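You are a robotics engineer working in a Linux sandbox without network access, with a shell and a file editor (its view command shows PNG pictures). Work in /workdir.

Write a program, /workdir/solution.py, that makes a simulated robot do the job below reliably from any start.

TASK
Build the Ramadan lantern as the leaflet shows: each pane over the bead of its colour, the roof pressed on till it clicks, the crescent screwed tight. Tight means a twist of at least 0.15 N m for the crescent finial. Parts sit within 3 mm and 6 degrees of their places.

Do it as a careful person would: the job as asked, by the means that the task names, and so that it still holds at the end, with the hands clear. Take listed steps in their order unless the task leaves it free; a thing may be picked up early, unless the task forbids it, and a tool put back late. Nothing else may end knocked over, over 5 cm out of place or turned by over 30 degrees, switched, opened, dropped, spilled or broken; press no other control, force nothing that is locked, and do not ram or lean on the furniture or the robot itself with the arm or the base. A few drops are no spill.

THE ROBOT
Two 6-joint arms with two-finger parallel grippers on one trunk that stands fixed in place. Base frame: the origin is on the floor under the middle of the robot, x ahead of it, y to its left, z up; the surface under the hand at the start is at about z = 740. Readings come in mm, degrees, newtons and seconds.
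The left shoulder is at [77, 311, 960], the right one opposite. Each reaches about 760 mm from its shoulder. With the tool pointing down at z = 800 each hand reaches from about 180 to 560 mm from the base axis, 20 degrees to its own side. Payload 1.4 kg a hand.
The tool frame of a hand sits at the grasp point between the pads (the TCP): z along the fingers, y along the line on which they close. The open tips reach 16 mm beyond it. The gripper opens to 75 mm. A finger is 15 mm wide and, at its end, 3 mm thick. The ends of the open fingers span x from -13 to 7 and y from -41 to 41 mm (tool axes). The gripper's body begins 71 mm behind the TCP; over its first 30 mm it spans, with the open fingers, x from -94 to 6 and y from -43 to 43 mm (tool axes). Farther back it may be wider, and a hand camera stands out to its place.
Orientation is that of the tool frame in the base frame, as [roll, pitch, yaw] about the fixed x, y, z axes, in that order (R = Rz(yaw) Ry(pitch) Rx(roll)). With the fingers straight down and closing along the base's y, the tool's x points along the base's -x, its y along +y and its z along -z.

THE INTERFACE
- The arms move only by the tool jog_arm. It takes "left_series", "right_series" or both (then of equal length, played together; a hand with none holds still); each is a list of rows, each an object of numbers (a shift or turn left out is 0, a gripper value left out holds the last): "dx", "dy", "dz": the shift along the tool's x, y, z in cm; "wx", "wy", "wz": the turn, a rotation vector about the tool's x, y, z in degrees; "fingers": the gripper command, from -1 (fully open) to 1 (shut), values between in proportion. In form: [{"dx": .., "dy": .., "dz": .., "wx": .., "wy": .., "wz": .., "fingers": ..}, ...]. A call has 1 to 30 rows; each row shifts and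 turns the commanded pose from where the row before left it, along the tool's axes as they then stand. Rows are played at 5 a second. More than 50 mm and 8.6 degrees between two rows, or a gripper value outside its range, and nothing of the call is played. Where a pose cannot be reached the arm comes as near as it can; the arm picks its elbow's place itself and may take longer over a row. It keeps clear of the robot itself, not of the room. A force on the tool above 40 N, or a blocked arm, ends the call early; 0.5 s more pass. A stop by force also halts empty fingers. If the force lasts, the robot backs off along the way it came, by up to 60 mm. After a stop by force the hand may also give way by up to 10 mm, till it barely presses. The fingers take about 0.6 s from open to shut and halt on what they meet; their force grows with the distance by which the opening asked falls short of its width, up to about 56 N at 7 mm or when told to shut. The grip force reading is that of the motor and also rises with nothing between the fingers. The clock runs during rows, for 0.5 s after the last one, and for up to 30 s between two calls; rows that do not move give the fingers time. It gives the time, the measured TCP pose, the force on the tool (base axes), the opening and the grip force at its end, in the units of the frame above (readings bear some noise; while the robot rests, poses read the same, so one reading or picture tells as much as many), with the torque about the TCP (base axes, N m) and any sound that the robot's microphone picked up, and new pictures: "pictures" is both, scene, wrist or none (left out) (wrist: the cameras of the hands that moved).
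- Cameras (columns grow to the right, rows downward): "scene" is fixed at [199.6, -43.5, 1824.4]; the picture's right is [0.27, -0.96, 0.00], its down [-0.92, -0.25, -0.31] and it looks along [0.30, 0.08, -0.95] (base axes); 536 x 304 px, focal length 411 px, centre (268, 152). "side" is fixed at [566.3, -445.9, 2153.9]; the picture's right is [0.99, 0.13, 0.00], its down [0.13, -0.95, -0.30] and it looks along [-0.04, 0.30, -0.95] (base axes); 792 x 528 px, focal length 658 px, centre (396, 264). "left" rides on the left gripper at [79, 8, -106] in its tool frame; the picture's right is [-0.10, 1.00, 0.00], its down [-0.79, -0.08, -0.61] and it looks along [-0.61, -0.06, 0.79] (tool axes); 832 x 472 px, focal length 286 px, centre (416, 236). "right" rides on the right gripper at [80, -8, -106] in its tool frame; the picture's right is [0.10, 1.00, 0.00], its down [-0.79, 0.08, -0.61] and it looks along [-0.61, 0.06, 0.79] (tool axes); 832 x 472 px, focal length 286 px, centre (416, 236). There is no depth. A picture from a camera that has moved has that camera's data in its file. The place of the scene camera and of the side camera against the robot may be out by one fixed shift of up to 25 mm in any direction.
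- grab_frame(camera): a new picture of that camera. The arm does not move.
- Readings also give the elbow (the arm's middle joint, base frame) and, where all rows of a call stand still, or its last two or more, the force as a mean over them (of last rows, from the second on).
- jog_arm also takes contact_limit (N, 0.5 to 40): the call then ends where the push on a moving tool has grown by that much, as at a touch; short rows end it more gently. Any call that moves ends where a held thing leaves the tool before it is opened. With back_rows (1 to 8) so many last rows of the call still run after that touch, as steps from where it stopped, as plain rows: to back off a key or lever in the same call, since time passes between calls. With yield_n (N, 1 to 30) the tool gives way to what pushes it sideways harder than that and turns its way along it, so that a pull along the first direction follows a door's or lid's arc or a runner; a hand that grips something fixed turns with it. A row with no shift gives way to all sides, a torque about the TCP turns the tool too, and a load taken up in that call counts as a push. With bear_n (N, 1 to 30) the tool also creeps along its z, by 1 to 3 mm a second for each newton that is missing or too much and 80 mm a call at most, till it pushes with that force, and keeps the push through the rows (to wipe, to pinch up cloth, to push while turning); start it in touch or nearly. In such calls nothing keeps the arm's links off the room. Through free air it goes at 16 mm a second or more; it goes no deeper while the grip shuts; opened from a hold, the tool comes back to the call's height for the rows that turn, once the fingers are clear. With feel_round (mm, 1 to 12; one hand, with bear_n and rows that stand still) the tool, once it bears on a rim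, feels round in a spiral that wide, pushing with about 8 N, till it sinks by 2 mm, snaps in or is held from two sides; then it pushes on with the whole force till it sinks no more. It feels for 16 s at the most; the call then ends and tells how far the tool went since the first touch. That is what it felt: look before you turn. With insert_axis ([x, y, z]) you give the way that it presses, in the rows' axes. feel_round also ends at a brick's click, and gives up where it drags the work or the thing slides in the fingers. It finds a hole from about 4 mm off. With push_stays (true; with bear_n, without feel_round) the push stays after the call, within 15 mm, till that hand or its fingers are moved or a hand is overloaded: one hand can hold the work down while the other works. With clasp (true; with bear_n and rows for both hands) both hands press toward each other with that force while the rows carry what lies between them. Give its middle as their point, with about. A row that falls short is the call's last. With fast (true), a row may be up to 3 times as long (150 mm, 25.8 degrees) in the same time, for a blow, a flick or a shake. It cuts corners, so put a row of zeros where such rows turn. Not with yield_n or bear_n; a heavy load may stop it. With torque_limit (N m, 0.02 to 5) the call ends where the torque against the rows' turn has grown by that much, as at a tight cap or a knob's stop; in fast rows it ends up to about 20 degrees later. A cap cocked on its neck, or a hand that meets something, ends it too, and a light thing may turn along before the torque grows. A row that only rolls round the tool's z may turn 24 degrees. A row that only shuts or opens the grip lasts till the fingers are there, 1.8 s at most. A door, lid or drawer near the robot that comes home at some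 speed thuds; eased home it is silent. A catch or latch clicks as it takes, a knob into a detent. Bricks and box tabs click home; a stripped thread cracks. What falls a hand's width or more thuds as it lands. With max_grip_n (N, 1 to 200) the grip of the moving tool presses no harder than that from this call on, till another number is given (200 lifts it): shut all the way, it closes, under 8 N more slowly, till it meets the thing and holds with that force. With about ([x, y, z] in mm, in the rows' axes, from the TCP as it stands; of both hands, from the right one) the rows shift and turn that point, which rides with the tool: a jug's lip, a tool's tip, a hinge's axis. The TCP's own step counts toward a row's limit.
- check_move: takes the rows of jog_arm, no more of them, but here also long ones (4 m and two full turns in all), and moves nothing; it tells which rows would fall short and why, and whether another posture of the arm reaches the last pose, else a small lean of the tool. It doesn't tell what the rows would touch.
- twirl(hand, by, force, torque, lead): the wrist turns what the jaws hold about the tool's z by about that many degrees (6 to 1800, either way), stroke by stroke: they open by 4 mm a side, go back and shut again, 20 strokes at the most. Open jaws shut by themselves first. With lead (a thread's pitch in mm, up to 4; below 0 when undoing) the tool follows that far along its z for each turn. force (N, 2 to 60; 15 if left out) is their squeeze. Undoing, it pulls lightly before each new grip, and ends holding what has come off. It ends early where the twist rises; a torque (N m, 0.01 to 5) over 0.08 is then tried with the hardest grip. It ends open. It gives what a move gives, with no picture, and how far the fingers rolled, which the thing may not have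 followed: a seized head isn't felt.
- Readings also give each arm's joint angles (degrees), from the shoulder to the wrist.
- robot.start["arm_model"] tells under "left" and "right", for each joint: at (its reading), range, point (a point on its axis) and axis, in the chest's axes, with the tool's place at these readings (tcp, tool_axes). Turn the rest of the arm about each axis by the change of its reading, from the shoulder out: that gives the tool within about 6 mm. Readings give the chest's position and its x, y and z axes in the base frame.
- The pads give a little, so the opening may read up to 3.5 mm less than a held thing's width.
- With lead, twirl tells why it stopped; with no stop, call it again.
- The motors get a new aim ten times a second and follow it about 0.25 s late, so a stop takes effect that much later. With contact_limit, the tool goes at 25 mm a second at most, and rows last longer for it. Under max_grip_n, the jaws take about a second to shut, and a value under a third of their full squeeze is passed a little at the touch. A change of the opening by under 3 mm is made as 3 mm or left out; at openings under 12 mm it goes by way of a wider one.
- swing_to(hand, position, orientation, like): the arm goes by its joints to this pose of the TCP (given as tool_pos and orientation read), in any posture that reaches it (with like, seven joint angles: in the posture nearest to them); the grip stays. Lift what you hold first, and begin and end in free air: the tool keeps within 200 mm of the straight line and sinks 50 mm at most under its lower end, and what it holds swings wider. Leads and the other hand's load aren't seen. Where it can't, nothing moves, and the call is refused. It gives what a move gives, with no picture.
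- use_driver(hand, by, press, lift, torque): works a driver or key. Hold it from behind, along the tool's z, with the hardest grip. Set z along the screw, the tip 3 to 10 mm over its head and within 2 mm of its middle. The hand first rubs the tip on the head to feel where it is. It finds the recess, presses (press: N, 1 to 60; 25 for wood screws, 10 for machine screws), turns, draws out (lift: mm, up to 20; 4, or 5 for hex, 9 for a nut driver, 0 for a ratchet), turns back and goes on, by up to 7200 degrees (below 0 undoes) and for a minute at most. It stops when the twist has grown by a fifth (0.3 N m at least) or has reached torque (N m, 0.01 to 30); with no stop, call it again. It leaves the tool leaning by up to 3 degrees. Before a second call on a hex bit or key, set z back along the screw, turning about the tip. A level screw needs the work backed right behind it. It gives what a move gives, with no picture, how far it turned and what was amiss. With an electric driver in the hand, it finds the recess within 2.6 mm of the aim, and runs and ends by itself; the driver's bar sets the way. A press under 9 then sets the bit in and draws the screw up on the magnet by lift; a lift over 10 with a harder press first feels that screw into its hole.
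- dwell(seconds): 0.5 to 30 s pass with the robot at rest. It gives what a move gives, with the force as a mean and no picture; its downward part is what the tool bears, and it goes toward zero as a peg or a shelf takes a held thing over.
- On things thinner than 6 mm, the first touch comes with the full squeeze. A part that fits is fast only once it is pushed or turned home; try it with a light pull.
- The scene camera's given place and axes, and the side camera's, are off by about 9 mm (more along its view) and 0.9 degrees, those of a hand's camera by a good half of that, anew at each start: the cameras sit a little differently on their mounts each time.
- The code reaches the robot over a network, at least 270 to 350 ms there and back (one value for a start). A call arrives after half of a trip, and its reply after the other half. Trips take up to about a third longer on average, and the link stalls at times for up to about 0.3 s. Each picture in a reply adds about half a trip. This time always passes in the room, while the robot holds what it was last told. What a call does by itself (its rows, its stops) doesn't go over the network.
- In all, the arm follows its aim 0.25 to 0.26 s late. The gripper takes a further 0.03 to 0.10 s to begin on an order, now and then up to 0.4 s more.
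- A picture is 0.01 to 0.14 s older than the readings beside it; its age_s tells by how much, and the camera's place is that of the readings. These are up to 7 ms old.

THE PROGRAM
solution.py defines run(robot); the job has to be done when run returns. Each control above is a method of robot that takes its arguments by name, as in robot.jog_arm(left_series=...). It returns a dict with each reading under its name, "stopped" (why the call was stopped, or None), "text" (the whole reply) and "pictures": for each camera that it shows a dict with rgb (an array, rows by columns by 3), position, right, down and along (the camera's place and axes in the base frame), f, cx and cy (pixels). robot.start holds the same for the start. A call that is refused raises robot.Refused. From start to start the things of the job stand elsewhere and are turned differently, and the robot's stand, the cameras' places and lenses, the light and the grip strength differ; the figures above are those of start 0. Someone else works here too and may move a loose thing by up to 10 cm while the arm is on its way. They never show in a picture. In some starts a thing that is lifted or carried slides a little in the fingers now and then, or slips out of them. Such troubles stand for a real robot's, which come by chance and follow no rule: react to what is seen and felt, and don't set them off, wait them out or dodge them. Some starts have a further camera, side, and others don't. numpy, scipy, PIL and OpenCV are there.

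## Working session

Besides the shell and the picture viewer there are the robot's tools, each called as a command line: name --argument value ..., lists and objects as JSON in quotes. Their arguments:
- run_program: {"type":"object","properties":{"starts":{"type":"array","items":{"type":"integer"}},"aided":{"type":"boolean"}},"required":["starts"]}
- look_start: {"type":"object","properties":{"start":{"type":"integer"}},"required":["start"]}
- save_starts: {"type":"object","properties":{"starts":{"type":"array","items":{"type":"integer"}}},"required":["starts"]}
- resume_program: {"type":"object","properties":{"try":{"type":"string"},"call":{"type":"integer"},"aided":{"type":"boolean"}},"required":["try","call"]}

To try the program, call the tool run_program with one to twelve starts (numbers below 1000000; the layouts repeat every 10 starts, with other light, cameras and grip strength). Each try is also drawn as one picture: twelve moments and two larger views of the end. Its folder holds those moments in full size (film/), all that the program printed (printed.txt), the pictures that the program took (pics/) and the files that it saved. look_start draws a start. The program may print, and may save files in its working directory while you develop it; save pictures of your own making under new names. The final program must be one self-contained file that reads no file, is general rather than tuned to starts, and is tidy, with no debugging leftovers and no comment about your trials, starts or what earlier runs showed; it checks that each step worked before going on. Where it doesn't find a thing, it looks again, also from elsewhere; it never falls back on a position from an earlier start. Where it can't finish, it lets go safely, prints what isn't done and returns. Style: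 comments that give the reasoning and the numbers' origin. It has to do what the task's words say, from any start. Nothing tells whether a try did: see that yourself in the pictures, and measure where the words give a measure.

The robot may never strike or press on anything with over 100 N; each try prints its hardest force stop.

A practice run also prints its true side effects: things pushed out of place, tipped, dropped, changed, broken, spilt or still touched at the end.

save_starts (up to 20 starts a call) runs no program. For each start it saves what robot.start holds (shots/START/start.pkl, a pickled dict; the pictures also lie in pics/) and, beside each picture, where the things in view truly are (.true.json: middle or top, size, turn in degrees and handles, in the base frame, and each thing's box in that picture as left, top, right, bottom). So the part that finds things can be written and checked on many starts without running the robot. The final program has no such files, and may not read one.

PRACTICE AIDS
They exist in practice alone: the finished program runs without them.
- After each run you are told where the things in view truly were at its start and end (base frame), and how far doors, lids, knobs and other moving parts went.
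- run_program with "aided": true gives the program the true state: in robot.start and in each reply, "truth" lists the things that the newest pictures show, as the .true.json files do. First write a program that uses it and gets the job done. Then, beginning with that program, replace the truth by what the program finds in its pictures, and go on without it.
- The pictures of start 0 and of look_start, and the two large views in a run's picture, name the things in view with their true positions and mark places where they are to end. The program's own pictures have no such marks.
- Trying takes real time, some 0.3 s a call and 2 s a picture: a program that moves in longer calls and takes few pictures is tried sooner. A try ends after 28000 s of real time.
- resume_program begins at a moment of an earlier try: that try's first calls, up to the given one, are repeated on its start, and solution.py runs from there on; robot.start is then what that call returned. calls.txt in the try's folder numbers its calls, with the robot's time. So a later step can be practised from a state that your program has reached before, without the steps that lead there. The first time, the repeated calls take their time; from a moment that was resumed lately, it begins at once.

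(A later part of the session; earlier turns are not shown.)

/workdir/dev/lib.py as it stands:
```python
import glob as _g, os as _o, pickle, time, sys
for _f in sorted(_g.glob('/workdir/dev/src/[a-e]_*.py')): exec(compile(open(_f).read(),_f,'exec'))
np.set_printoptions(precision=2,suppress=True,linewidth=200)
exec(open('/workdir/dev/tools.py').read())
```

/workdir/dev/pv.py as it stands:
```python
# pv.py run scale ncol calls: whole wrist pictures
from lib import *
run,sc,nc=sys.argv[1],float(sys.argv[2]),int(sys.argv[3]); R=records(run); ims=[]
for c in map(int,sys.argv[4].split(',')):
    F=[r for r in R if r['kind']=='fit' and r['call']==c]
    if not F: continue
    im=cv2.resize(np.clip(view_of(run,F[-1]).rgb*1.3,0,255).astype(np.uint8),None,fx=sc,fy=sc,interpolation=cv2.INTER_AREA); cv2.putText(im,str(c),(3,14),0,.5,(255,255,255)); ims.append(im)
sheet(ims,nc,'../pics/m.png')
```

```bash
cd /workdir/dev; sed -n 255,560p src/e_job.py
```

```text
            poses = view.search(self.lantern, stances(FRAME, POST_TOP / 2, range(0, 60, 6)), guess[:2, 3], radius)
            fits = [view.fit(self.lantern, T, 6, (20, 20, 20, 5, 5, 6)) for T in poses]
            found = best_fit(f for f in fits if f.count > 150 and angle(f.pose[:3, 2], UP) < 10)
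            if found.score > max(0.64, fit.score + 0.05):
                # Its edges look the same every 60 degrees; beads and panes tell the faces apart.
                pose = max((found.pose @ rz(a) for a in range(0, 360, 60)),
                           key=lambda T: view.colours(self.lantern, T).sum() - angle(T[:3, 0], guess[:3, 0]) / 90)
                fit = view.fit(self.lantern, pose, 1.5)
        log('lantern', fit.score, fit.count, '' if fit.pose is None else show(fit.pose))
        if fit.score < (0.6 if fit.count >= 100 else 0.85) or fit.count < 50:  # a few edges have to fit all the better
            return NO_FIT
        if self.frame is not None and norm(fit.pose[:2, 3] - self.frame[:2, 3]) > 25:
            self.moved()
        self.frame = self.level(fit.pose)
        return fit

    def follow_lantern(self, view):
        """The lantern's pose as a near picture shows it. With little of it in view, its last place counts for much."""
        fit = view.fit(self.lantern, self.frame, 4, (3.5, 3.5, 2.5, 0.8, 0.8, 1.5), pivot=shift(0, 0, self.top))
        log('follow', fit.score, fit.count, '' if fit.pose is None else show(fit.pose))
        if fit.count < 100:
            return fit.pose if fit.score > 0.65 else self.frame
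        if fit.score < 0.65:
            stand, freer = self.stand, self.find_lantern(view, self.frame)
            if freer.pose is None:
                self.seek_lantern()
            if freer.pose is None or stand != self.stand:
                raise Failed('the lantern is not where it was')
            if freer.score > fit.score + 0.04:
                fit = freer
        self.frame = self.level(fit.pose)
        return fit.pose

    def moved(self):
        self.stand += 1
        self.beads[:] = 0

    def seek_lantern(self):
        """Looks for the lantern from well above, first where it last stood, then all over the table's middle."""
        places = [] if self.frame is None else [self.frame[:2, 3]]
        for place in places + [(490, -50), (380, -50), (480, -200), (480, 120), (330, -150), (580, -50)]:
            point = np.array([*place, TABLE + 60])
            view = self.look_at(point, 380, 0, 50)
            guess = shift(*place, TABLE) if self.frame is None else self.frame
            if view and self.find_lantern(view, guess, 200).score > 0.64:
                return
        raise Failed('the lantern frame was not found')

    def sight(self, azimuth, elevation, distance):
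        """One more view of the frame, to learn the arm's errors and the beads' colours."""
        arm, view = self.arm, self.look_at(apply(self.frame, FRAME.middle), distance, azimuth, elevation)
        fit = self.find_lantern(view, self.frame) if view else NO_FIT
        if fit.pose is None:
            return self.seek_lantern()
        view.blockers.append((self.lantern, fit.pose))
        for face, colour in itertools.product(range(6), range(3)):
            self.beads[face % 3, colour] += view.share(bead(GLASS[colour]), fit.pose @ rz(60 * face))
        seen = inverse(view.camera) @ fit.pose
        arm.calibrate(seen, fit.info, self.stand)
        self.frame = self.level(arm.tool @ arm.mount @ seen)
        log('errors', arm.errors, show(arm.tool @ arm.mount @ seen))

    def get_bearings(self):
        """Looks at the lantern; an arm needs three different views before its errors are known."""
        views = ((0, 50, 320), (45 * self.arm.left, 45, 280), (-40 * self.arm.left, 60, 280))
        for view in views[:max(1, 3 - len(self.arm.sightings))]:
            self.sight(*view)

    def astray(self):
        """How far the frame stands from the workplace, and the turn that it lacks."""
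        return norm((WORKPLACE - self.frame)[:3, 3]), wrap(heading(WORKPLACE[:, 0]) - heading(self.frame[:, 0]), 60)

    def plan_pull(self, arm):
        """The merit of an arm's best grasp on a post, that grasp, and how far toward the workplace it can pull.

        The fingers close across one face, between its outer lip and the next face's inner one. That is
        the post's narrowest width, 15, so it does not twist in them.
        """
        pull, options = (WORKPLACE - self.frame)[:3, 3], []
        for face, x, way, pitch in itertools.product(range(0, 360, 60), (27, -27), (0, 180), range(125, 171, 5)):
            grasp = rz(face) @ shift(x, 49.5, 112) @ rz(way) @ ry(pitch)
            T = self.frame @ grasp
            taking = min(arm.room(T), arm.room(higher(T, 45)), 12)
            if taking > 0:
                taking = min(taking, self.gap(T))
                cost = 0.1 * angle(pull, T[:3, 3] - apply(self.frame, 112 * UP)) + 0.1 * angle(T[:3, 2], -UP)
                for share in (1, 0.4):
                    goal = shift(*share * pull) @ self.frame @ rz(share * self.astray()[1])
                    merit = min(taking, arm.room(goal @ grasp))
                    options.append((merit - 30 * (merit < 2) - cost - 12 * (1 - share), grasp, goal))
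        return max(options, key=lambda option: option[0], default=(-np.inf, None, None))

    def draw_frame(self):
        """Pulls the frame by a post toward the workplace, with the arm that suits it better."""
        free = [arm for arm in (self.arm, self.other) if not arm.part]
        self.use(max(free, key=lambda arm: self.plan_pull(arm)[0] + 5 * (arm is self.arm)))
        arm = self.arm
        _, grasp, goal = self.plan_pull(arm)
        log('merit', _, arm.side)
        if grasp is None:
            raise Failed('the frame stands out of reach')
        self.travel(higher(self.frame @ grasp, 45), width=42, pictures='wrist')
        target = self.follow_lantern(self.view()) @ grasp
        arm.go(higher(target, 35), pace=0.4)
        arm.settle(ZERO, target[:3, 3] + 35 * UP, 2)
        arm.go(target, pace=0.3)
        arm.hold(width=0, max_grip_n=200)
        try:
            if not 11 < arm.width < 19:
                raise Failed('the post was missed')
            held, end = inverse(arm.tool) @ self.frame, goal @ inverse(self.frame) @ arm.tool
            # Pulled flat, so high up, it would tip; an upward pull takes load off its leading edge.
            arm.go(higher(arm.tool, 12), higher(end, 12), pace=0.34)
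            arm.go(end, pace=0.2)
            self.frame = self.level(arm.tool @ held)
        finally:
            self.moved()
            arm.let_go(42)
            arm.go(higher(arm.tool, 45))

    def bring_frame(self):
        for leeway in (1, 1, 1, 1.5, 2):
            if (np.abs(self.astray()) < leeway * np.array([20, 12])).all():
                return
            with self.retrying('bringing the frame near'):
                self.draw_frame()
            self.get_bearings()

    def set_up_frame(self):
        """Finds the frame, brings it in reach and returns the first of the two opposite faces for each colour."""
        self.use(self.right)
        self.seek_lantern()
        self.get_bearings()
        self.bring_frame()
        self.use(self.right)
        for view in ((-60, 45, 280), (50, 65, 260), (10, 35, 300)):
            self.sight(*view)
        self.use(self.left)
        for view in ((20, 70, 230), (60, 45, 280), (-50, 65, 260), (0, 40, 280)):
            self.sight(*view)
            totals = sorted((self.beads[order, range(3)].sum(), order) for order in itertools.permutations(range(3)))
            if totals[-1][0] > totals[-2][0] + 1.5:
                log('beads', self.beads.round(1).tolist())
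                return dict(zip(GLASS, totals[-1][1]))
        raise Failed('the beads could not be told apart')

    # -- finding a part

    def matches(self, view, rests, place, radius, known=None):
        """All fits of a part near a place, scored by edges and colour; known is a pose that it was seen in before."""
        for shape, poses, doubt in rests:
            pane, starts = 'pane' in shape.name, view.search(shape, poses, place, radius, 12)
            if known is not None and min(angle(T[:3, 2], known[:3, 2]) for T in poses) < 40:
                starts += [known, *view.search(shape, [shift(*-np.array(place)) @ known], place, radius, 1)]
            for fit in (view.fit(shape, T, 6, doubt) for T in starts):
                middle = apply(fit.pose, shape.middle) if fit.count >= 45 else ZERO
                if not -25 < middle[2] - TABLE < 100 or norm((middle - self.frame[:3, 3])[:2]) < 70:
                    continue  # it is not on the table, or it is in the lantern
                moved = 0 if known is None else norm(middle[:2] - place)
                colour = min(1, view.share(shape, fit.pose) / 0.45)
                likeness = candle_likeness(view, fit.pose) if shape.name == 'candle' else 1
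                if known is not None and moved < 12:  # glare or a poor angle may hide what it showed before
                    colour, likeness = max(colour, 0.8 * pane), max(likeness, 0.8)
                score = fit.score * colour * likeness * min(1, fit.count / 70)
                yield fit._replace(score=score - pane * max(0, moved - 25) / 100)  # farther off, it may be its twin

    def survey(self, views, middle):
        """Notes the parts and the rack that stand round a fallen part, so that the hand keeps clear of them."""
        self.neighbours, middles = [], [middle]
        for view, part in itertools.product(views, (*PANE_PARTS.values(), CANDLE_PART, ROOF_PART, DOME_PART)):
            for fit in self.matches(view, part.rests[:1], middle[:2], 150):
                place = apply(fit.pose, part.shape.middle)
                if fit.score > part.sure and min(norm(place - other) for other in middles) > 20:
                    self.neighbours.append((part.shape, fit.pose))
                    middles.append(place)
                    if part.fence and self.slot is None:
                        self.slot = fit.pose
        log('neighbours', [(shape.name, show(T)) for shape, T in self.neighbours])
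        if self.slot is not None:
            slots = (shift(x, y, 12) @ rz(a) for x in (-76, 0, 76) for y in RACK_ROWS for a in (0, 180))
            self.find_rack(views[0], [self.slot @ inverse(slot) for slot in slots])

    def find_rack(self, view, guesses):
        view.blockers += self.neighbours
        fits = (view.refit(RACK, guess, (10, 10, 8, 2, 2, 3), good=0.75, tries=3) for guess in guesses)
        fit = best_fit(fit for fit in fits if fit.count > 50)
        log('rack', fit.score, fit.count, '' if fit.pose is None else show(fit.pose))
        if fit.score > 0.6:
            self.rack = fit.pose

    def spot(self, view, part, place, radius, fallen, known=None):
        """The part's best fit in a picture."""
        lantern = view.refit(self.lantern, self.frame, (12, 12, 12, 2, 2, 3), good=0.65, tries=6)
        view.blank(self.lantern, lantern.pose if lantern.score > 0.6 and lantern.count > 100 else self.frame)
        fits = list(self.matches(view, part.rests[:1 + fallen], place, radius, known))
        # Of two panes the nearer one comes first: it can be gripped more steeply, as the nearer face needs.
        good = [fit for fit in fits if fit.score > 0.8 and known is None and part.fence]
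        if good:
            nearest = min(norm(fit.pose[:3, 3] - self.arm.base) for fit in good)
            fits = [fit for fit in good if norm(fit.pose[:3, 3] - self.arm.base) < nearest + 20]
        fit = best_fit(fits)
        if fit.score > 0 and (part.fence or part is CANDLE_PART):
            fit = fit._replace(pose=top_end(view, part, fit.pose, known)[1])
        log('spot', part.shape.name, fit.score, fit.count, '' if fit.pose is None else show(fit.pose))
        return fit

    def look_for(self, part, place, fallen):
        """Looks round a place from afar, and again from near by if something there is like the part."""
        far = self.look_at(np.array([*place, TABLE + 30]), 330)
        fit = self.spot(far, part, place, 240, fallen) if far else NO_FIT
        if fit.score < part.sure - 0.15:
            return None
        middle = apply(fit.pose, part.shape.middle)
        near = self.look_at(middle, 220, 0, 60)
        if near:
            fit = self.spot(near, part, middle[:2], 60 * fallen, fallen, fit.pose)
        if fit.score < part.sure:
            return None
        if fallen:
            self.survey([near, far] if near else [far], apply(fit.pose, part.shape.middle))
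        elif part.fence:
            self.slot = fit.pose
        return fit.pose

    def hunt(self, part):
        """Searches the table with one arm after the other. The one that finds the part in its reach stays at work."""
        side, seen = part.side, False
        if self.last_place is not None:
            side = self.last_place[1]
            self.spilt.add(part)
        for turn_round, arm in enumerate((self.left, self.right)[::1 if side > 0 else -1] * 2):
            self.use(arm)
            for place in [self.last_place] * (self.last_place is not None) + [(x, y * arm.left) for x, y in STATIONS]:
                # What is less likely comes second: a part that fell unnoticed, or the racked twin of a fallen pane.
                pose = self.look_for(part, place, (part in self.spilt) != (turn_round > 1))
                if pose is not None:
                    if any(ease > 0 for ease, *_ in self.grasps(part, pose)) or self.drags(part, pose):
                        return pose
                    self.last_place, seen = apply(pose, part.shape.middle)[:2], True
                    break
        raise Lost('it lies out of reach' if seen else 'it was not found')

    # -- choosing a grasp

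    def release(self, part, seat, held):
        """How well the arm manages to put a part in a seat, and how far above the seat it lets go."""
        T, hand = self.frame @ seat @ inverse(held), np.r_[BULK, fingers(part.opening)[8:], fingers(part.width)[8:]]
        entering = self.arm.ease(higher(T, part.entry + HOVER - seat[2, 3]))
        if part.fence:
            # To steer it in, the pads have to hold it and its foot must show between the picture's top and the fingers.
            _, down, ahead = apply(inverse(self.arm.mount), held[:3, 3])
            row = 100 * down / ahead
            entering = min(entering, row + 78, 27 - row, 10 * (7 - abs(inverse(held)[1, 3])))
        least = max(0, part.fence - apply(seat @ inverse(held), fingers(part.width))[:, 2].min())
        for rise in np.arange(least, max(least, part.slide) + 1, 12):  # the less it slides, the better
            merit = min(entering, self.arm.ease(higher(T, rise)), 20 - 0.3 * (rise - least))
            if merit > 0:
                merit = min(merit, 2 * self.gap(higher(T, rise), hand) - 6)
            if merit > 3 or entering < 0:
                break
        return merit, rise

    def best_turn(self, part, seat, held):
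        """Of the turns in which the part fits its seat, the one that the arm manages best, and how well."""
        seats = [seat @ rz(a) for a in part.turns]
        return max(((self.release(part, turned, held)[0], turned) for turned in seats), key=lambda entry: entry[0])

    def ground(self, part, pose):
        """The height of what a part rests on."""
        return TABLE if self.other.part else apply(pose, part.shape.marks[:, 0])[:, 2].min()

    def grasps(self, part, pose, like=None):
        """The grasps that the arm can make on a part: ease, cost, kind, the grasp in its axes, and its pose."""
        yield from self.grasps_from_above(part, pose, like)
        if part.fence and pose[2, 2] < 0.5:  # either end of a lying pane may become its top
            yield from self.grasps_from_above(part, end_over(part, pose), like)

    def grasps_from_above(self, part, pose, like):
        arm, shut, floor = self.arm, fingers(part.width), self.ground(part, pose)
        hand, jaws = np.r_[BULK, fingers(part.opening), shut], swept(part.width, part.opening)
        first = heading(pose[2]) if part.turns is ROUND else 0  # a round part can be gripped dead level
        for grip, side, pitch in itertools.product(part.grips, part.sides, range(50, 311, 5)):
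            grasp = shift(0, 0, grip) @ rz(first + side) @ ry(pitch)
            T = pose @ grasp
            if T[2, 2] > -0.6:
                continue
            # The tips reach 16 beyond the TCP, so on a low part the hand stays back.
            back = max(0, (floor + (0 if part.fence else 1.5) - apply(T, shut)[:, 2].min()) / -T[2, 2])
            T, grasp = T @ shift(0, 0, -back), grasp @ shift(0, 0, -back)
            if apply(T, BULK)[:, 2].min() < max(RAILS + 4, T[2, 3] + 10) or arm.room(T) < 2:
                continue
            pads, rest = (part.shape.gaps(apply(grasp, points)).min() for points in (PAD, np.r_[BULK, shut[8:]]))
            # The pads have to reach it; nothing else of the hand may, and the fingers must not shut on a rail.
            if pads > 2.5 or rest < 0 or self.off_rails(apply(T, jaws)) < 0.5:
                continue
            gap = min(self.gap(higher(T, rise), hand) for rise in (0, 45, 90))
            cost = 0.15 * min(abs(pitch - best) for best in part.pitches) + 0.4 * back + 4 * part.grips.index(grip)
            if part.fence and back > 7:
                # The tips alone pinch it: best square on, not at its very end, with the rest on the camera's side.
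                cost = 0.6 * abs(wrap(pitch - 90, 180)) + 40 * (grip == part.grips[0]) + 12 * (pitch < 180)
            cost += 0.6 * max(0, 18 + 20 * bool(self.other.part) - gap)  # other postures see things 1 or 2 cm off
            cost += 0.15 * max(0, abs(apply(T, WRIST_POINT)[1]) - max(abs(T[1, 3]), 520))  # toward the wall
            cost += 15 * sum(norm(amounts(inverse(tried) @ T) * [1, 1, 1, 0.4, 0.4, 0.4]) < 12 for tried in self.tried)
            if like is not None:
                cost += 0.1 * min(30, norm(amounts(inverse(like) @ T)[3:]))
            if gap > 6:
```

```bash
cd /workdir/dev; sed -n 560,850p src/e_job.py
```

```text
            if gap > 6:
                yield min(arm.ease(T), arm.ease(higher(T, 45))), cost, (grip, side % part.turns[1], pitch), grasp, pose

    def plan(self, part, pose, seat, placings, like=None):
        """The merit of the grasp that best suits both where a part lies and its seat, that grasp, and the part's pose.

        Below zero it serves for taking only. placings keeps what was worked out for the seat.
        """
        options, best = self.grasps(part, pose, like), (-np.inf, None, pose)
        for taking, cost, key, grasp, pose in sorted(options, key=lambda option: option[1] - option[0]):
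            if taking > 0 and 50 + taking - cost > best[0]:
                if key not in placings:
                    placings[key] = self.best_turn(part, seat, inverse(grasp))[0]
                merit = 50 + min(taking, placings[key]) - cost if placings[key] > 2 else taking - cost - 20
                best = max(best, (merit, grasp, pose), key=lambda entry: entry[0])
        return best

    # -- taking a part and laying it down

    def come_over(self, part, pose, seat):
        """Brings the open hand over a part and looks again. Returns the part's pose and the tool's for gripping it."""
        arm, placings, target, gap = self.arm, {}, None, None
        try:
            for _ in range(6):
                _, grasp, pose = self.plan(part, pose, seat, placings, target)
                if grasp is None:
                    raise Failed('it lies out of reach')
                target = pose @ grasp
                above = arm.tool[2, 3] - target[2, 3]
                off = amounts(inverse(arm.tool) @ higher(target, above))
                log('plan', _, angle(grasp[:3, 2], UP), grasp[:3, 3], off)
                if gap == 22 and norm(off[:3]) < 6 and norm(off[3:]) < 6:
                    break
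                if gap and norm(off[:3]) < 20 and norm(off[3:]) < 15:
                    gap = 22
                    arm.go(higher(target, max(gap, above - 8)), higher(target, gap), pace=0.5, pictures='wrist')
                else:
                    gap = 45
                    self.travel(higher(target, gap), width=part.opening, pictures='wrist')
                self.last_place, view = apply(pose, part.shape.middle)[:2], arm.view()
                if self.other.part:  # held aloft, a pane mirrors the ceiling, so it is found by its edges alone
                    view.blockers += self.neighbours
                    fit = view.refit(part.shape, pose, LOOSE, good=0.8, tries=20)
                    log('aloft', fit.score, fit.count, '' if fit.pose is None else show(fit.pose))
                else:
                    fit = self.spot(view, part, self.last_place, 0, True, pose)
                    if self.off_rails(apply(pose, part.shape.points())) < 30:
                        self.find_rack(view, [self.rack])
                if fit.score < part.sure - 0.1:
                    raise Failed('it is no longer where it was')
                pose = fit.pose
        finally:
            self.tried += [target] * (target is not None)
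        return pose, target

    def take(self, part, pose, seat):
        """Grips a part and lifts it, or takes it out of the other hand."""
        arm = self.arm
        pose, target = self.come_over(part, pose, seat)
        arm.go(higher(target, 15), pace=0.3)
        arm.settle(ZERO, target[:3, 3] + 14 * UP, 1.5)
        try:
            held = self.reach_down(part, pose, target)
            arm.hold(width=0, max_grip_n=part.force)
            log('grip', arm.width, apply(held, part.grips[0] * UP))
            if abs(arm.width - part.width) > 4:
                raise Failed('the fingers missed it')
        except Failed:
            arm.let_go(part.opening)  # or they would lift whatever they have caught instead
            raise
        arm.part, arm.hold_score, self.doubts = part, 1.0, 0
        arm.held = arm.gripped = shift(0, -apply(held, part.grips[0] * UP)[1]) @ held  # the fingers centre it
        if self.other.part:
            with self.other_at_work():
                self.arm.let_go(part.opening)
                self.arm.go(self.arm.tool @ shift(0, 0, -45), pace=0.4)
                self.park()
            self.neighbours = []
        else:
            arm.go(higher(arm.tool, LIFT), pace=0.25)

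    def reach_down(self, part, pose, target):
        """Lowers the open fingers round a part. Returns where that then lies in the tool's axes."""
        arm = self.arm
        # A part that lies is hardly higher than the error in height, so there the tips go on till they touch.
        low = self.ground(part, pose) > apply(target, fingers(0))[:, 2].min() - 4
        extra = 8 * (low and part is not DOME_PART)
        short = arm.sink(ZERO, target[:3, 3] - extra * UP) - extra
        # A finger may have landed on a board's edge; close beside the part it gets past that.
        for aside in (0, 5, -5):
            if low and short > 5:
                arm.hold(width=part.width + 7)
                short = arm.sink(ZERO, apply(target, [0, aside, 0]) - extra * UP) - extra
        if not low and short < 2:
            arm.settle(ZERO, target[:3, 3], 1.5)
        log('short', short, low)
        touched = extra > 0 and short > 1 - extra  # that tells the height better than the picture did
        held = inverse(arm.tool) @ higher(pose, min(short, 4) * touched)
        if part.shape.gaps(apply(inverse(held), PAD)).min() > 6:
            raise Failed('something is in the way of the fingers')
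        if low and part.fence:  # a flat pane is only 3 thick
            arm.press(ZERO, -6 * UP)
        return held

    def drags(self, part, pose):
        """The ways to draw a flat pane along by a fingertip: the tool's pose at the start, and the shift."""
        if not part.fence or abs(pose[2, 1]) < 0.95:
            return []
        arm, hand, tips = self.arm, np.r_[BULK, fingers(0)], swept(0, 0)
        # Between the rails it has 2 mm of play, so they guide it; only its inner part is kept from crossing them.
        inner = apply(pose, [(x, 0, z) for x in (-18, 0, 18) for z in (8, 51, 94)])

        def leeway(T):
            return min(arm.room(T), arm.room(higher(T, 45)), self.gap(T, hand) - 12, self.off_rails(apply(T, tips)),
                       apply(T, BULK)[:, 2].min() - RAILS)

        def free(move):
            way = np.concatenate([inner + f * move[:3, 3] for f in np.linspace(0.1, 1, 18)])
            return min(leeway(T), leeway(move @ T), self.off_rails(way) + 2, self.gap(move @ T, 16 * UP[None]) - 48) > 2

        leans = [(0, 0), *itertools.product((15, 30), ROUND[::3])]
        starts = (shift(*apply(pose, z * UP)) @ rz(way) @ ry(lean) @ rz(roll - way) @ ry(180) @ shift(0, 0, -16)
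                  for z in (51, 20, 82) for lean, way in leans for roll in (0, 50, -50, -100, 100))
        T = max(starts, key=lambda T: min(leeway(T), 20) - 0.2 * angle(T[:3, 2], -UP))
        first = 0 if self.rack is None else heading(self.rack[:, 0])
        return [(T, move) for move in (shift(*apply(rz(first + way), [90, 0, 0])) for way in ROUND[::2]) if free(move)]

    def drag(self, part, pose):
        """Draws a flat pane to where the table is free all round it, and toward where the arm works best."""
        arm, middle = self.arm, apply(pose, part.shape.middle) * [1, 1, 0] + TABLE * UP
        view = self.look_at(middle, 330, 0, 65) or self.view()

        def cost(way):
            spot = apply(way[1], middle)
            on_board = 0 if self.rack is None else max(0, 190 - norm((spot - self.rack[:3, 3])[:2]))
            return view.clutter(spot, 70) + norm(spot[:2] - (380, 200 * arm.left)) / 800 + on_board / 100

        T, move = min(self.drags(part, pose), key=cost)
        log('drag', show(T), move[:2, 3])
        self.tried, self.last_place = [], apply(move, middle)[:2]
        self.travel(higher(T, 40), width=0)
        arm.go(higher(T, 14), pace=0.3)
        arm.sink(ZERO, T[:3, 3] - 10 * UP)
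        pressing = higher(arm.tool, -10)  # about 4 N
        arm.go(pressing, move @ pressing, pace=0.3)
        arm.go(higher(arm.tool, 45), pace=0.3)

    def lay_aside(self, seat):
        """Sets the part down on a free spot, turned so that it can be taken anew to suit its seat."""
        arm, part, placings, ways = self.arm, self.arm.part, {}, []
        around = np.array([320, 230 * arm.left, TABLE])
        view = self.look_at(around, 330, 0, 65) or self.view()
        view.blockers.append((self.lantern, self.frame))
        spots = sorted((around + (x, y, 0) for x in range(-40, 121, 40) for y in range(-120, 121, 40)),
                       key=lambda spot: view.clutter(spot, 55) + norm(spot - around) / 2000)
        level_grip = rz(90 - heading(inverse(arm.held)[:, 1])) @ shift(*-part.shape.middle)
        for rank, spot in enumerate(spots):
            if ways and rank >= 4:
                break
            for tilt, yaw in itertools.product(part.tilts, ROUND[::2]):
                lay = rz(yaw) @ ry(tilt) @ level_grip
                pose = shift(*spot[:2], TABLE - apply(lay, part.shape.points())[:, 2].min()) @ lay
                T = pose @ inverse(arm.held)
                lowest = min(apply(T, BULK), key=lambda point: point[2])
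                if min(arm.room(T), arm.room(higher(T, 45)), self.gap(T) - 15, lowest[2] - TABLE - 15) > 4:
                    clutter = view.clutter(spot, 55) + view.clutter([*lowest[:2], TABLE], 55)
                    # A pane ends up flat in any case, so it is best laid flat.
                    merit = abs(tilt) if part.fence else max(self.plan(part, pose, seat, placings)[0], -100)
                    # A little chance keeps it from repeating a way that has not led on.
                    ways.append((merit - 60 * clutter + self.dice.normal(0, 3), pose))
        if not ways:
            raise Failed('there is no way to set it down')
        _, pose = max(ways, key=lambda way: way[0])
        log('aside', _, show(pose))
        target = pose @ inverse(arm.held)
        self.travel(higher(target, 40))
        arm.go(higher(target, 16), pace=0.3)
        arm.sink(ZERO, target[:3, 3] - 20 * UP)
        self.last_place = apply(pose, part.shape.middle)[:2]
        arm.let_go(part.opening)
        arm.go(higher(arm.tool, 45), pace=0.5)

    def hand_over(self, seat):
        """Holds a pane out to the other hand, which takes it by its free end, with a grip that suits the seat."""
        giver, part, before, stand, placings = self.arm, self.arm.part, self.frame, self.stand, {}
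        held = max(giver.held, end_over(part, giver.held), key=lambda T: norm(apply(T, PANE_HEIGHT * UP)))
        self.use(self.other)
        self.park()
        apart = shift(*(self.frame - before)[:3, 3] * (stand == self.stand))  # from the giver's places to the taker's

        def merit(pose):
            T = pose @ inverse(held)
            room = min(giver.room(T), giver.room(T @ shift(0, 0, -45)), apply(T, BULK)[:, 2].min() - CLUTTER)
            self.neighbours = [(BODY, apart @ T), (hand_shape(part.width), apart @ T)]
            return self.plan(part, apart @ pose, seat, placings)[0] + 0.3 * min(room, 25) if room > 5 else -np.inf

        pose = max((shift(*MEETING) @ shift(0, y * giver.left) @ rz(yaw) @ rx(tilt) @ shift(*-part.shape.middle)
                    for y in (50, -30) for yaw in ROUND[::2] for tilt in range(-90, 91, 20)), key=merit)
        log('handover', merit(pose), show(pose))
        if merit(pose) == -np.inf:
            self.neighbours = []
            self.use(giver)
            return self.lay_aside(seat)
        self.last_place = MEETING[:2]
        with self.other_at_work():
            self.travel(pose @ inverse(held))
        self.take(part, apart @ giver.tool @ held, seat)

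    # -- putting a part in its place

    def hover(self, part, seat):
        """Brings the part over its seat. Where it hides the lantern, that is looked at from both sides first."""
        arm, rise = self.arm, part.entry - seat[2, 3] + HOVER
        over, stand, tops = higher(self.frame @ seat, rise) @ inverse(arm.held), self.stand, []
        self.travel(over, pictures='wrist')
        view = self.view()
        if len(view.edges(self.lantern, self.frame)[0]) >= 110:
            return view

        def merit(offset):
            T = shift(*offset) @ over
            upper = view.edges(self.lantern, shift(*-offset) @ self.frame)[0][:, 2] > self.top - 110
            return upper.sum() - 0.6 * norm(offset) + 100 * min(0, arm.room(T) - 3, self.gap(T, arm.points()) - 12)

        for side in (0, 180):
            turns = heading(over[:, 1]) + side + np.arange(-75, 76, 25)
            offset = max((apply(rz(a), [r, 0, z]) for a in turns for r in (40, 65, 90) for z in (3, 20)), key=merit)
            log('aside', merit(offset), offset)
            if merit(offset) > -50:
                arm.go(over, shift(*offset) @ over, pictures='wrist')
                if self.find_lantern(self.view(), self.frame).pose is not None:
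                    tops.append(self.frame[:2, 3])
        if not tops or stand != self.stand or norm(tops[0] - tops[-1]) > 7:
            self.seek_lantern()
            self.doubts += stand == self.stand
            raise Failed('the lantern is not where it was')
        self.frame = shift(*(tops[0] - tops[-1]) / 2) @ self.frame
        arm.go(higher(self.frame @ seat, rise) @ inverse(arm.held), pictures='wrist')
        return self.view()

    def enter(self, part, seat):
        """Looks and corrects till the part has gone in. Returns the seat's pose as this posture sees it."""
        arm, view, over = self.arm, self.hover(part, seat), part.entry - seat[2, 3]
        stops, touching, clear = [], False, 6
        for _ in range(20):
            if not arm.load_seen:
                self.doubts += 1
                raise Failed('it does not show in the fingers')
            place, foot = self.follow_lantern(view) @ seat, arm.held[:3, 3]
            error = amounts(inverse(place) @ arm.tool @ arm.held)
            gap = error[2] - over
            log('enter', gap, error)
            # A picture gives the depth to 3 mm; against an earlier miss the arm's readings give it to 1.
            if touching and norm(error[:2]) < 4.5 and (gap < -0.6 * part.bite or arm.tool[2, 3] < max(stops) - 3.5):
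                return place
            # After a miss the aim is varied, mostly along the camera's view, where one picture tells least.
            along = rz(heading(place[:3, 3] - view.camera[:3, 3]))
            aim = shift(*apply(along, [*SECOND_AIMS[len(stops) % len(SECOND_AIMS)], 0])) @ place @ shift(0, 0, over)
            crooked = norm(error[3:5] if part.turns is ROUND else error[3:]) > 2
            if touching or gap < 0:
                clear, touching = max(6, gap + 5), False
                arm.go(higher(arm.tool, clear - gap), aim @ shift(0, 0, clear) @ inverse(arm.held),
                       pace=0.3, pictures='wrist')
            elif crooked or gap > clear + 6 or norm(error[:2]) > 6:
                arm.go(aim @ shift(0, 0, clear) @ inverse(arm.held), pace=0.36, pictures='wrist')
            else:
                arm.settle(foot, apply(aim, (clear - 2) * UP))
                arm.sink(foot, apply(aim, -part.bite * UP))
                log('sunk', (inverse(aim) @ arm.tool @ arm.held)[:3, 3])
                stops, touching = stops + [arm.tool[2, 3]], True
            view = self.view()
        self.doubts += 1
        raise Failed('it would not go in')

    def put(self, part, seat):
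        arm = self.arm
        place = self.enter(part, seat)
        rise = self.release(part, seat, arm.held)[1]
        end = place @ shift(0, 0, rise)
        if (arm.tool @ arm.held)[2, 3] - end[2, 3] > 10:
            arm.go(end @ shift(0, 0, 5) @ inverse(arm.held), pace=0.25)
        short = arm.sink(arm.held[:3, 3], end[:3, 3])
        log('down', short, amounts(inverse(end) @ arm.tool @ arm.held))
        # The roof rests on its catches, and a candle held askew binds in its cup till it is let go.
        # A pane that has strayed sideways is beside its grooves.
        if short > max(6, part.halt - rise) or norm((end - arm.tool @ arm.held)[:2, 3]) > 6:
            arm.go(higher(end, part.entry - seat[2, 3] + 10) @ inverse(arm.held), pace=0.3)
            self.doubts += 1
            raise Failed('it stuck on its way down')
        if part is ROOF_PART:
            self.press_home()
```

```bash
cd /workdir/dev; ls /workdir/runs | tail -5; cat lg.sh; cat build.sh; cat x_full.py; cat x_r316.py; grep -n "" /workdir/runs/042_start316/out.txt | cut -c1-200 | head -150
```

```text
041_start317
041_start318
041_start319
041_start326
042_start316
#!/bin/bash
# lg.sh run from to [grep -v pattern]
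awk -v a=$2 -v b=$3 '/^#/{n=substr($1,2)+0} n>=a && n<=b' /workdir/runs/$1/out.txt | grep -v "${4:-zzzz}" | cut -c1-150
#!/bin/bash
# build.sh [script] : library + dev tools + script -> solution.py ; no argument: the clean program
cd /workdir/dev
if [ -z "$1" ]; then cat src/[a-e]_*.py > ../solution.py
else (cat src/[a-e]_*.py; echo; echo "import pickle,time,os,sys; np.set_printoptions(precision=2,suppress=True,linewidth=200)"; cat tools.py "$@") > ../solution.py; fi
python -m py_compile ../solution.py && wc -l ../solution.py
_run=run
def run(robot):
    instrument(); watch_paths(); R=Logged(robot); m0=Job.mount; s0=Job.screw_tight; n=[0]
    def mount(job,part,seats):
        save_state(job,'%d'%n[0],seats=seats,part=part.shape.name); n[0]+=1; t=time.time(); c=time.process_time(); log('=====',part.shape.name); r=m0(job,part,seats); log('took',time.time()-t,time.process_time()-c,job.arm.reply['time']); return r
    def screw(job):
        save_state(job,'screw'); return s0(job)
    Job.mount=mount; Job.screw_tight=screw
    so=sys.stdout; sys.stdout=open('out.txt','w')
    try: (RESUME if 'RESUME' in globals() else _run)(R)
    except Exception:
        import traceback; traceback.print_exc(file=sys.stdout)
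    finally:
        sys.stdout.close(); sys.stdout=so
        print(''.join([l[:160] for l in open('out.txt') if not l.startswith('#') or 'STOP' in l or 'reach' in l or 'EVENT' in l][-6:]))
def RESUME(R):
    job=Job(R); more=load_state(job,'/workdir/runs/041_start316/state_4.pkl'); NCALL[0]=181
    job.left.read(R.start); job.left.aim=job.left.reading; job.left.part=None; job.left.hold(width=68); job.slot=shift(533.1,219.7,748.1)@rz(85.5); part=PANE_PARTS['green']; job.spilt.add(part)
    job.mount(part,more['seats']); job.park(); print('done')
1:#182 STATE 0
2:#182 ===== green pane
3:#183 spot green pane 0.91 128 [504.8 351.8 749.6 | yaw -5.6 tilt 88.6]
4:#185 spot green pane 0.84 128 [493.3 246.4 750.6 | yaw 174.9 tilt 89.2]
5:#185 neighbours [('blue pane', '[458.5 226.7 748.7 | yaw 85.6 tilt 0.6]'), ('blue pane', '[536.1 297.9 749.4 | yaw 85.4 tilt 1.1]')]
6:#185 rack 0.88 151 [469.2 303.3 736.4 | yaw -94.5 tilt 0.3]
7:#187 drag [494.7 333.7 765.6 | yaw -130.7 tilt 150.0] [ 7.11 89.72]
8:#199 spot green pane 0.93 128 [501.7 319.2 750.3 | yaw 175.1 tilt 89.1]
9:#200 spot green pane 0.81 128 [508.8 419.9 750.8 | yaw -6.1 tilt 88.6]
10:#200 neighbours [('blue pane', '[538.1 297.3 747.4 | yaw 84.8 tilt 0.7]'), ('blue pane', '[458.3 226.8 748.8 | yaw 85.5 tilt 0.2]')]
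11:#200 rack 0.89 150 [469.4 303.4 735.1 | yaw -94.5 tilt 0.4]
12:#200 plan -60.99 100.0 [ 0.   16.45 98.9 ] [-43.75  47.76  10.15  10.48  11.97 -74.86]
13:#201 spot green pane 0.86 109 [510.5 421.3 751.0 | yaw -5.6 tilt 89.8]
14:#201 rack 0.88 79 [467.4 305.0 736.1 | yaw -94.0 tilt 0.4]
15:#201 plan -73.74 105.0 [  0.    16.11 100.32] [ -1.22  -5.71   1.17 -14.29   3.96  -3.89]
16:#203 spot green pane 0.86 120 [510.1 419.4 748.9 | yaw -5.7 tilt 86.8]
17:#203 rack 0.9 82 [466.3 303.0 736.6 | yaw -94.4 tilt 0.6]
18:#203 plan -59.86 95.0 [ 0.   15.25 97.33] [ 4.19  1.91  1.17  0.91 -6.97  0.15]
19:#204 spot green pane 0.88 95 [510.6 419.6 749.8 | yaw -5.6 tilt 88.5]
20:#204 rack 0.83 77 [466.7 302.7 736.4 | yaw -94.5 tilt 0.4]
21:#204 plan -60.71 95.0 [ 0.   15.36 97.34] [-0.71  0.79 -0.11 -1.14 -2.01 -0.34]
22:#212 short 1.72 True
23:#214 grip 51.1 [ 0.87  2.02 15.61]
24:#215 turn -84.54 0
25:#217 lantern 0.85 413 [318.7 21.4 739.2 | yaw -18.4 tilt 0.1]
26:#217 errors [ 0.   -0.33  0.29  0.61 -4.37  0.17  0.13  0.44  0.07] [318.8 21.5 739.4 | yaw -18.4 tilt 0.1]
27:#218 handover -9.5 [370.0 89.1 947.2 | yaw 0.0 tilt 50.0]
28:#218 NEAR -48.18 20 51.15 -42.11
29:#219 plan -11.71 165.0 [ 0.  0. 96.] [-115.13  369.67   41.32  -42.12  -12.38  -79.81]
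30:#220 aloft 0.56 94 [383.5 85.0 950.2 | yaw 6.9 tilt 56.7]
31:#220 plan 45.5 150.0 [ 0.  0. 96.] [  2.86   5.99  -2.09  13.76 -16.01 164.24]
32:#221 aloft 0.94 128 [386.2 78.3 943.4 | yaw -1.5 tilt 57.6]
33:#221 plan -12.76 160.0 [ 0.  0. 96.] [  -8.83    6.18   -2.03  -16.     14.68 -162.38]
34:#222 aloft 0.64 128 [387.5 74.4 954.1 | yaw -4.6 tilt 59.4]
35:#222 plan -10.69 155.0 [ 0.  0. 96.] [ 3.59  5.86 -2.72  4.55  3.26  0.35]
36:#223 aloft 1.0 64 [395.5 70.7 961.3 | yaw -9.9 tilt 62.6]
37:#223 plan -11.06 150.0 [ 0.  0. 96.] [ 3.92  1.58 -2.76  4.8   2.06  3.3 ]
38:#224 aloft 1.01 64 [406.3 64.6 962.0 | yaw -15.7 tilt 62.2]
39:#224 plan -13.33 150.0 [ 0.  0. 96.] [ 1.91  0.4  -1.26  6.24  1.51  3.08]
40:#225 aloft 0.96 64 [415.0 59.3 963.8 | yaw -23.5 tilt 63.2]
41:#232 short -0.75 False
42:#233 grip 0.0 [-0.25  4.2  -1.7 ]
43:green pane: the fingers missed it; trying again
44:#240 held 0.87 91 False [-0.03  0.08 -0.06  0.18  0.19  0.02]
45:#240 lantern 0.93 369 [305.7 28.7 738.5 | yaw -17.4 tilt 0.1]
46:#240 errors [-0.    0.38  0.09  2.23  0.85  1.16 -0.07  0.14  0.24] [306.5 28.3 738.9 | yaw -17.4 tilt 0.1]
47:#240 turn -106.24 0
48:#242 lantern 0.85 407 [319.3 21.8 739.6 | yaw -18.5 tilt 0.2]
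49:#242 errors [ 0.   -0.26  0.18  0.7  -4.37  0.16  0.09  0.46  0.12] [319.3 21.9 739.7 | yaw -18.5 tilt 0.2]
50:#243 handover -8.03 [370.0 89.1 947.2 | yaw 0.0 tilt 50.0]
51:#243 NEAR -49.82 21 53.88 -42.09
52:#244 plan -12.49 165.0 [ 0.  0. 96.] [-115.55  369.96   42.11  -42.2   -12.16  -80.22]
53:#245 aloft 0.58 125 [375.9 84.2 953.7 | yaw -0.1 tilt 55.0]
54:#245 plan -13.01 160.0 [ 0.  0. 96.] [ 1.58  7.88 -1.16  0.    0.7   0.26]
55:#246 aloft 0.53 128 [385.5 84.4 947.2 | yaw -1.7 tilt 51.3]
56:#246 plan -10.03 165.0 [ 0.  0. 96.] [-4.22 -7.46  2.89  1.24 -1.44  0.6 ]
57:#247 aloft 0.56 96 [406.2 88.2 970.9 | yaw -13.7 tilt 66.3]
58:#247 plan -11.54 150.0 [ 0.  0. 96.] [ 2.46  0.2  -1.78 12.47  0.47  5.89]
59:#248 aloft 0.94 64 [415.5 77.0 977.0 | yaw -20.3 tilt 66.9]
60:#248 plan -11.73 145.0 [ 0.  0. 96.] [ 5.21  0.22 -3.83  5.98  5.45  3.64]
61:#249 aloft 0.58 128 [421.0 62.5 971.7 | yaw -25.3 tilt 61.7]
62:#249 plan -14.17 150.0 [ 0.  0. 96.] [ 5.26  3.33 -3.95  7.06  2.34  1.49]
63:#250 aloft 0.9 64 [418.0 58.7 973.2 | yaw -32.5 tilt 63.7]
64:#259 short -3.13 False
65:#260 grip 0.0 [ 1.52 15.51 -3.72]
66:green pane: the fingers missed it; trying again
67:#267 held 0.87 90 True [-0.32  0.15 -0.08  0.27  1.1  -1.08]
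68:#267 lantern 0.93 366 [306.3 27.8 739.0 | yaw -17.4 tilt 0.1]
69:#267 errors [ 0.    0.47 -0.05  2.28  0.85  1.16 -0.08  0.15  0.26] [306.8 27.6 739.2 | yaw -17.4 tilt 0.1]
70:#267 turn -106.45 0
71:#269 lantern 0.86 407 [318.9 21.6 739.6 | yaw -18.4 tilt 0.1]
72:#269 errors [-0.   -0.22  0.12  0.74 -4.37  0.16  0.07  0.46  0.15] [319.0 21.6 739.7 | yaw -18.4 tilt 0.1]
73:#270 handover -7.63 [370.0 89.1 947.2 | yaw 0.0 tilt 50.0]
74:#270 NEAR -48.67 21 52.23 -41.59
75:#271 plan -12.05 165.0 [ 0.  0. 96.] [-116.91  369.76   42.84  -42.43  -12.38  -80.03]
76:#272 aloft 0.68 123 [373.3 86.4 951.0 | yaw -0.7 tilt 54.8]
77:#272 plan -10.94 160.0 [ 0.  0. 96.] [ 0.26 11.99 -0.29  0.79  1.12  0.47]
78:#273 aloft 0.48 128 [384.3 85.4 946.6 | yaw -1.0 tilt 51.5]
79:green pane: it is no longer where it was; trying again
80:#279 held 0.9 92 True [ 2.37 -0.11  0.58 -0.39 -6.76  1.72]
81:#279 lantern 0.91 389 [307.0 27.8 739.4 | yaw -17.5 tilt 0.1]
82:#279 errors [-0.    0.51 -0.13  2.32  0.86  1.16 -0.09  0.15  0.28] [307.2 27.8 739.5 | yaw -17.5 tilt 0.1]
83:#279 turn -105.28 0
84:#281 lantern 0.84 397 [318.9 22.4 739.6 | yaw -18.6 tilt 0.2]
85:#281 errors [-0.   -0.18  0.04  0.79 -4.38  0.15  0.05  0.46  0.18] [319.0 22.4 739.6 | yaw -18.6 tilt 0.2]
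86:#282 handover -10.5 [370.0 89.1 947.2 | yaw 0.0 tilt 50.0]
87:#282 NEAR -44.46 21 52.62 -41.86
88:#283 plan -13.31 165.0 [ 0.  0. 84.] [-111.41  379.87   40.58  -42.12  -12.38  -79.95]
89:#284 aloft 0.71 128 [392.9 78.7 952.4 | yaw -6.5 tilt 55.3]
90:#284 plan -13.92 160.0 [ 0.  0. 84.] [ 6.11 -0.5  -4.45  6.58  0.99  3.1 ]
91:#285 aloft 0.51 128 [384.2 84.8 944.6 | yaw -2.2 tilt 52.4]
92:#285 plan -13.44 165.0 [ 0.  0. 84.] [-5.99  0.36  4.17 -5.4  -2.55 -1.38]
93:#286 aloft 0.59 128 [385.9 81.9 945.1 | yaw -3.1 tilt 52.5]
94:#286 plan -12.87 165.0 [ 0.  0. 84.] [ 1.86  0.07 -1.43  0.61 -0.11  0.75]
95:#292 short 0.09 False
96:#293 grip 51.4 [  3.67  -0.31 -11.66]
97:#296 turn -42.27 0
98:#298 lantern 0.87 555 [308.1 27.1 740.6 | yaw -17.0 tilt 0.1]
99:#298 errors [ 0.    0.48 -0.06  2.31  0.86  1.13 -0.09  0.13  0.35] [307.9 27.3 740.4 | yaw -17.0 tilt 0.1]
100:#299 handover 54.73 [370.0 -21.0 980.0 | yaw 180.0 tilt 90.0]
101:#300 plan 49.51 125.0 [ 0.  0. 96.] [ -93.02 -278.87   34.13   41.59  -11.88   80.19]
102:#301 aloft 0.88 116 [358.8 -18.8 978.1 | yaw -177.2 tilt 89.8]
103:#301 plan 48.32 125.0 [ 0.  0. 96.] [-3.47 -5.72  2.48 -2.85  0.57 -1.7 ]
104:#302 aloft 0.88 115 [359.0 -18.9 979.1 | yaw -177.5 tilt 89.7]
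105:#302 plan 48.8 125.0 [ 0.  0. 96.] [ 0.26  0.2  -0.18  0.5   0.15  0.05]
106:#307 short 0.78 False
107:#308 grip 51.6 [-0.42 -0.61  1.23]
108:#311 turn 13.45 0
109:#312 held 0.68 118 True [ 0.77 -0.1  -2.17  0.17  3.36 -0.5 ]
110:#312 follow 0.9 315 [306.1 29.9 739.5 | yaw -17.5 tilt 0.7]
111:#312 enter 21.26 [  1.04  -7.15 125.26  -2.12  -0.04   0.88]
112:#313 held 0.7 118 True [ 1.11 -0.1  -2.17  0.23  3.23 -0.92]
113:#313 follow 0.92 309 [305.6 30.4 738.6 | yaw -17.6 tilt 0.5]
114:#313 enter 5.88 [ -0.78   0.56 109.88  -0.18   0.4    0.31]
115:#319 sunk [-0.26 -1.22 -9.28]
116:#320 held 0.68 118 True [ 1.65 -0.1  -2.87  0.25  3.33 -0.84]
117:#320 follow 0.89 315 [304.8 29.0 738.4 | yaw -17.8 tilt 0.5]
118:#320 enter -8.35 [ 0.12  0.77 95.65 -0.58  2.69  0.14]
119:#323 down 0.61 [-0.43 -0.22  0.61  0.    0.88  0.24]
120:#327 lantern 0.92 399 [306.8 27.5 740.1 | yaw -17.4 tilt 0.1]
121:#327 inspect 0.85 39 (1.0, array([-0.  , -0.28, -1.99,  0.63, -0.05, -0.88]))
122:#327 took 697.57 30.9 730.3
123:done
```

```bash
cd /workdir/dev; python pv.py 042_start316 0.8 2 220,221,223,245; cat tools.py
```

```text
def overlay(view,things,box=None,sc=3,solid=True):
    E=[view.edges(s,T,solid=solid)[1:3] for s,T in things]; U=np.concatenate([e[0] for e in E])
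    if box is None: box=(*np.maximum(U.min(0)-15,0).astype(int),*(U.max(0)+15).astype(int)) if len(U) else (0,0,832,472)
    img=cv2.resize((255*(view.rgb[box[1]:box[3],box[0]:box[2]]/255.)**.7).astype(np.uint8),None,fx=sc,fy=sc,interpolation=cv2.INTER_CUBIC)
    for (u,n),col in zip(E,[(0,255,255),(255,0,255),(255,255,255),(0,255,0)]*9):
        for a,b in zip(u,n):
            q=(a-box[:2]+.5)*sc-.5; t=np.array([b[1],-b[0]])*1.5
            cv2.line(img,tuple(((q-t)*16).astype(int)),tuple(((q+t)*16).astype(int)),col,1,cv2.LINE_AA,4)
    return img
def sheet(ims,nc,out):
    w=max(i.shape[1] for i in ims); h=max(i.shape[0] for i in ims); W=np.zeros((h*((len(ims)+nc-1)//nc),w*nc,3),np.uint8)
    for k,i in enumerate(ims): W[(k//nc)*h:(k//nc)*h+i.shape[0],(k%nc)*w:(k%nc)*w+i.shape[1]]=i
    cv2.imwrite(out,W[...,::-1])
class FakeRobot:
    def __init__(s,rep): s.start=rep
def arm_of(rep,side=None):
    if isinstance(rep,str): rep=pickle.load(open(rep,'rb'))
    return Arm(FakeRobot(rep),side or list(rep['pictures'])[0])
def truth(rep,name): return [t for t in rep.get('truth',[]) if name in t['name']]
def tpose(t): return shift(*t['centre'])@rz(t['yaw'])@rx(t['tilt'])@shift(0,0,-t['size'][2]/2)
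def show(T): return '[%.1f %.1f %.1f | yaw %.1f tilt %.1f]'%(*T[:3,3],heading(T[:,0]),angle(T[:3,2],UP))
# ---- run-time logging
KNOWN=set(); NCALL=[0]
def log(*a):
    print('#%d'%NCALL[0],*[round(x,2) if isinstance(x,float) else x for x in a],flush=True)
def note(kind,**k):
    with open('log.pkl','ab') as f: pickle.dump(dict(kind=kind,call=NCALL[0],**k),f)
class Logged:
    def __init__(s,robot): s.r=robot; s.start=robot.start; s.Refused=robot.Refused; s.truth={}; s.keep(robot.start)
    def keep(s,rep):
        if rep.get('truth'): s.truth=rep['truth']
    def __getattr__(s,name):
        def call(**k):
            rep=getattr(s.r,name)(**k); NCALL[0]+=1; s.keep(rep)
            note('call',name=name,args=k,rep={a:b for a,b in rep.items() if a!='pictures'})
            if rep.get('stopped'): log('STOP',rep['stopped'])
            extra=[l for l in rep['text'].split('\n') if not l.startswith(('time','left_','right_','chest','truth')) and l.strip() and 'picture' not in l and 'joints allow' not in l and l!='taken' and 'head pan' not in l and 'stops so far' not in l]
            if extra and not rep.get('stopped'): log('TEXT',' / '.join(extra)[:300])
            return rep
        return call
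def instrument():
    fit0=View.fit; play0=Arm.play; view0=Arm.view
    def view(s):
        v=view0(s); v.tag=(NCALL[0],s.side,s.width,s.tool); cv2.imwrite('v%03d_%s.png'%v.tag[:2],v.rgb[...,::-1],[16,1]); return v
    def fit(s,shape,guess,*a,**k):
        f=fit0(s,shape,guess,*a,**k)
        key=(shape.name,len(shape.marks),len(shape.solids),float(shape.limbs.sum()))
        if key not in KNOWN: KNOWN.add(key); note('shape',key=key,data=shape.__dict__)
        if f.pose is not None: note('fit',shape=key,name=shape.name,tag=getattr(s,'tag',None),camera=s.camera,f=s.f,guess=guess,pose=f.pose,score=f.score,count=f.count,info=f.info,caller=sys._getframe(1).f_code.co_name)
        return f
    def play(s,commands,*a,**k):
        r=play0(s,commands,*a,**k); note('play',side=s.side,command=s.command,q=s.q,lag=s.lag,errors=s.errors); return r
    View.fit=fit; Arm.play=play; Arm.view=view
def save_state(job,name,**more):
    st=dict(call=NCALL[0],job={k:v for k,v in job.__dict__.items() if k not in('left','right','lantern','robot','arm','spilt','neighbours')},side=job.arm.side,lantern=job.lantern.__dict__,more=more,
            arms={a.side:{k:v for k,v in a.__dict__.items() if k not in('robot','reply','part','job')} for a in (job.left,job.right)})
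    pickle.dump(st,open('state_%s.pkl'%name,'wb')); log('STATE',name)
def load_state(job,path):
    st=pickle.load(open(path,'rb')); job.__dict__.update(st['job']); job.lantern=copy.copy(FRAME); job.lantern.__dict__=st['lantern']; NCALL[0]=st['call']; job.arm=getattr(job,st['side'])
    for a in (job.left,job.right): a.__dict__.update(st['arms'][a.side])
    return st['more']
def records(run):
    out=[]
    with open('/workdir/runs/%s/log.pkl'%run,'rb') as f:
        while True:
            try: out.append(pickle.load(f))
            except EOFError: return out

def tfit(job,arm,R,name,shape,pick=None,T=None):
    """look at a thing known from the truth and fit it"""
    if T is None:
        ts=[t for t in R.start['truth']+list(R.truth) if name in t['name'] and 'board' not in t['name']]
        t=pick(ts) if pick else ts[-1]; T=tpose(t)
    c=apply(T,shape.middle)
    P=[outlook(c,d,heading(c-arm.base),e) for d in (250,300,350) for e in (55,45)]
    job.travel(arm,[p for p in P if arm.room(p)>10 and p[2,3]>920][0],job.safe,width=10,pictures='wrist')
    v=arm.view(); C=v.search(shape,[shift(0,0,T[2,3])@shift(*-T[:3,3])@T],T[:2,3],0,keep=1)
    f=v.fit(shape,C[0],5); log(name,f.score,f.count,show(f.pose),show(T)); return f.pose
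def first(run,name): 
    import json
    return tpose([t for t in json.load(open('/workdir/shots/%d/pics/000_scene.true.json'%(run%10)))['things'] if name in t['name'] and 'board' not in t['name']][0])

def view_of(run,r):
    """the View of a logged fit"""
    n,side,width,tool=r['tag']; rgb=cv2.imread('/workdir/runs/%s/v%03d_%s.png'%(run,n,side))[...,::-1].copy()
    v=View(dict(rgb=rgb,f=r['f'],cx=416,cy=236),r['camera'],colour_cast(rgb)); v.blockers.append((hand_shape(width),tool)); v.tag=r['tag']; return v
def watch_paths():
    j0=Job.__init__; f0=Arm.follow
    def init(job,robot): j0(job,robot); job.left.job=job.right.job=job
    def follow(arm,path,*a,**k):
        job=arm.__dict__.get('job')
        if job is not None and job.frame is not None and len(path)>30 and 'torque_limit' not in k and len(path)<40:
            g=[job.gap(arm.true_pose(q),arm.points()) for q in [arm.q,*path]]
            if min(g)<min(g[0],g[-1],8)-2: log('NEAR',min(g),int(np.argmin(g)),g[0],g[-1])
        return f0(arm,path,*a,**k)
    Job.__init__=init; Arm.follow=follow
```

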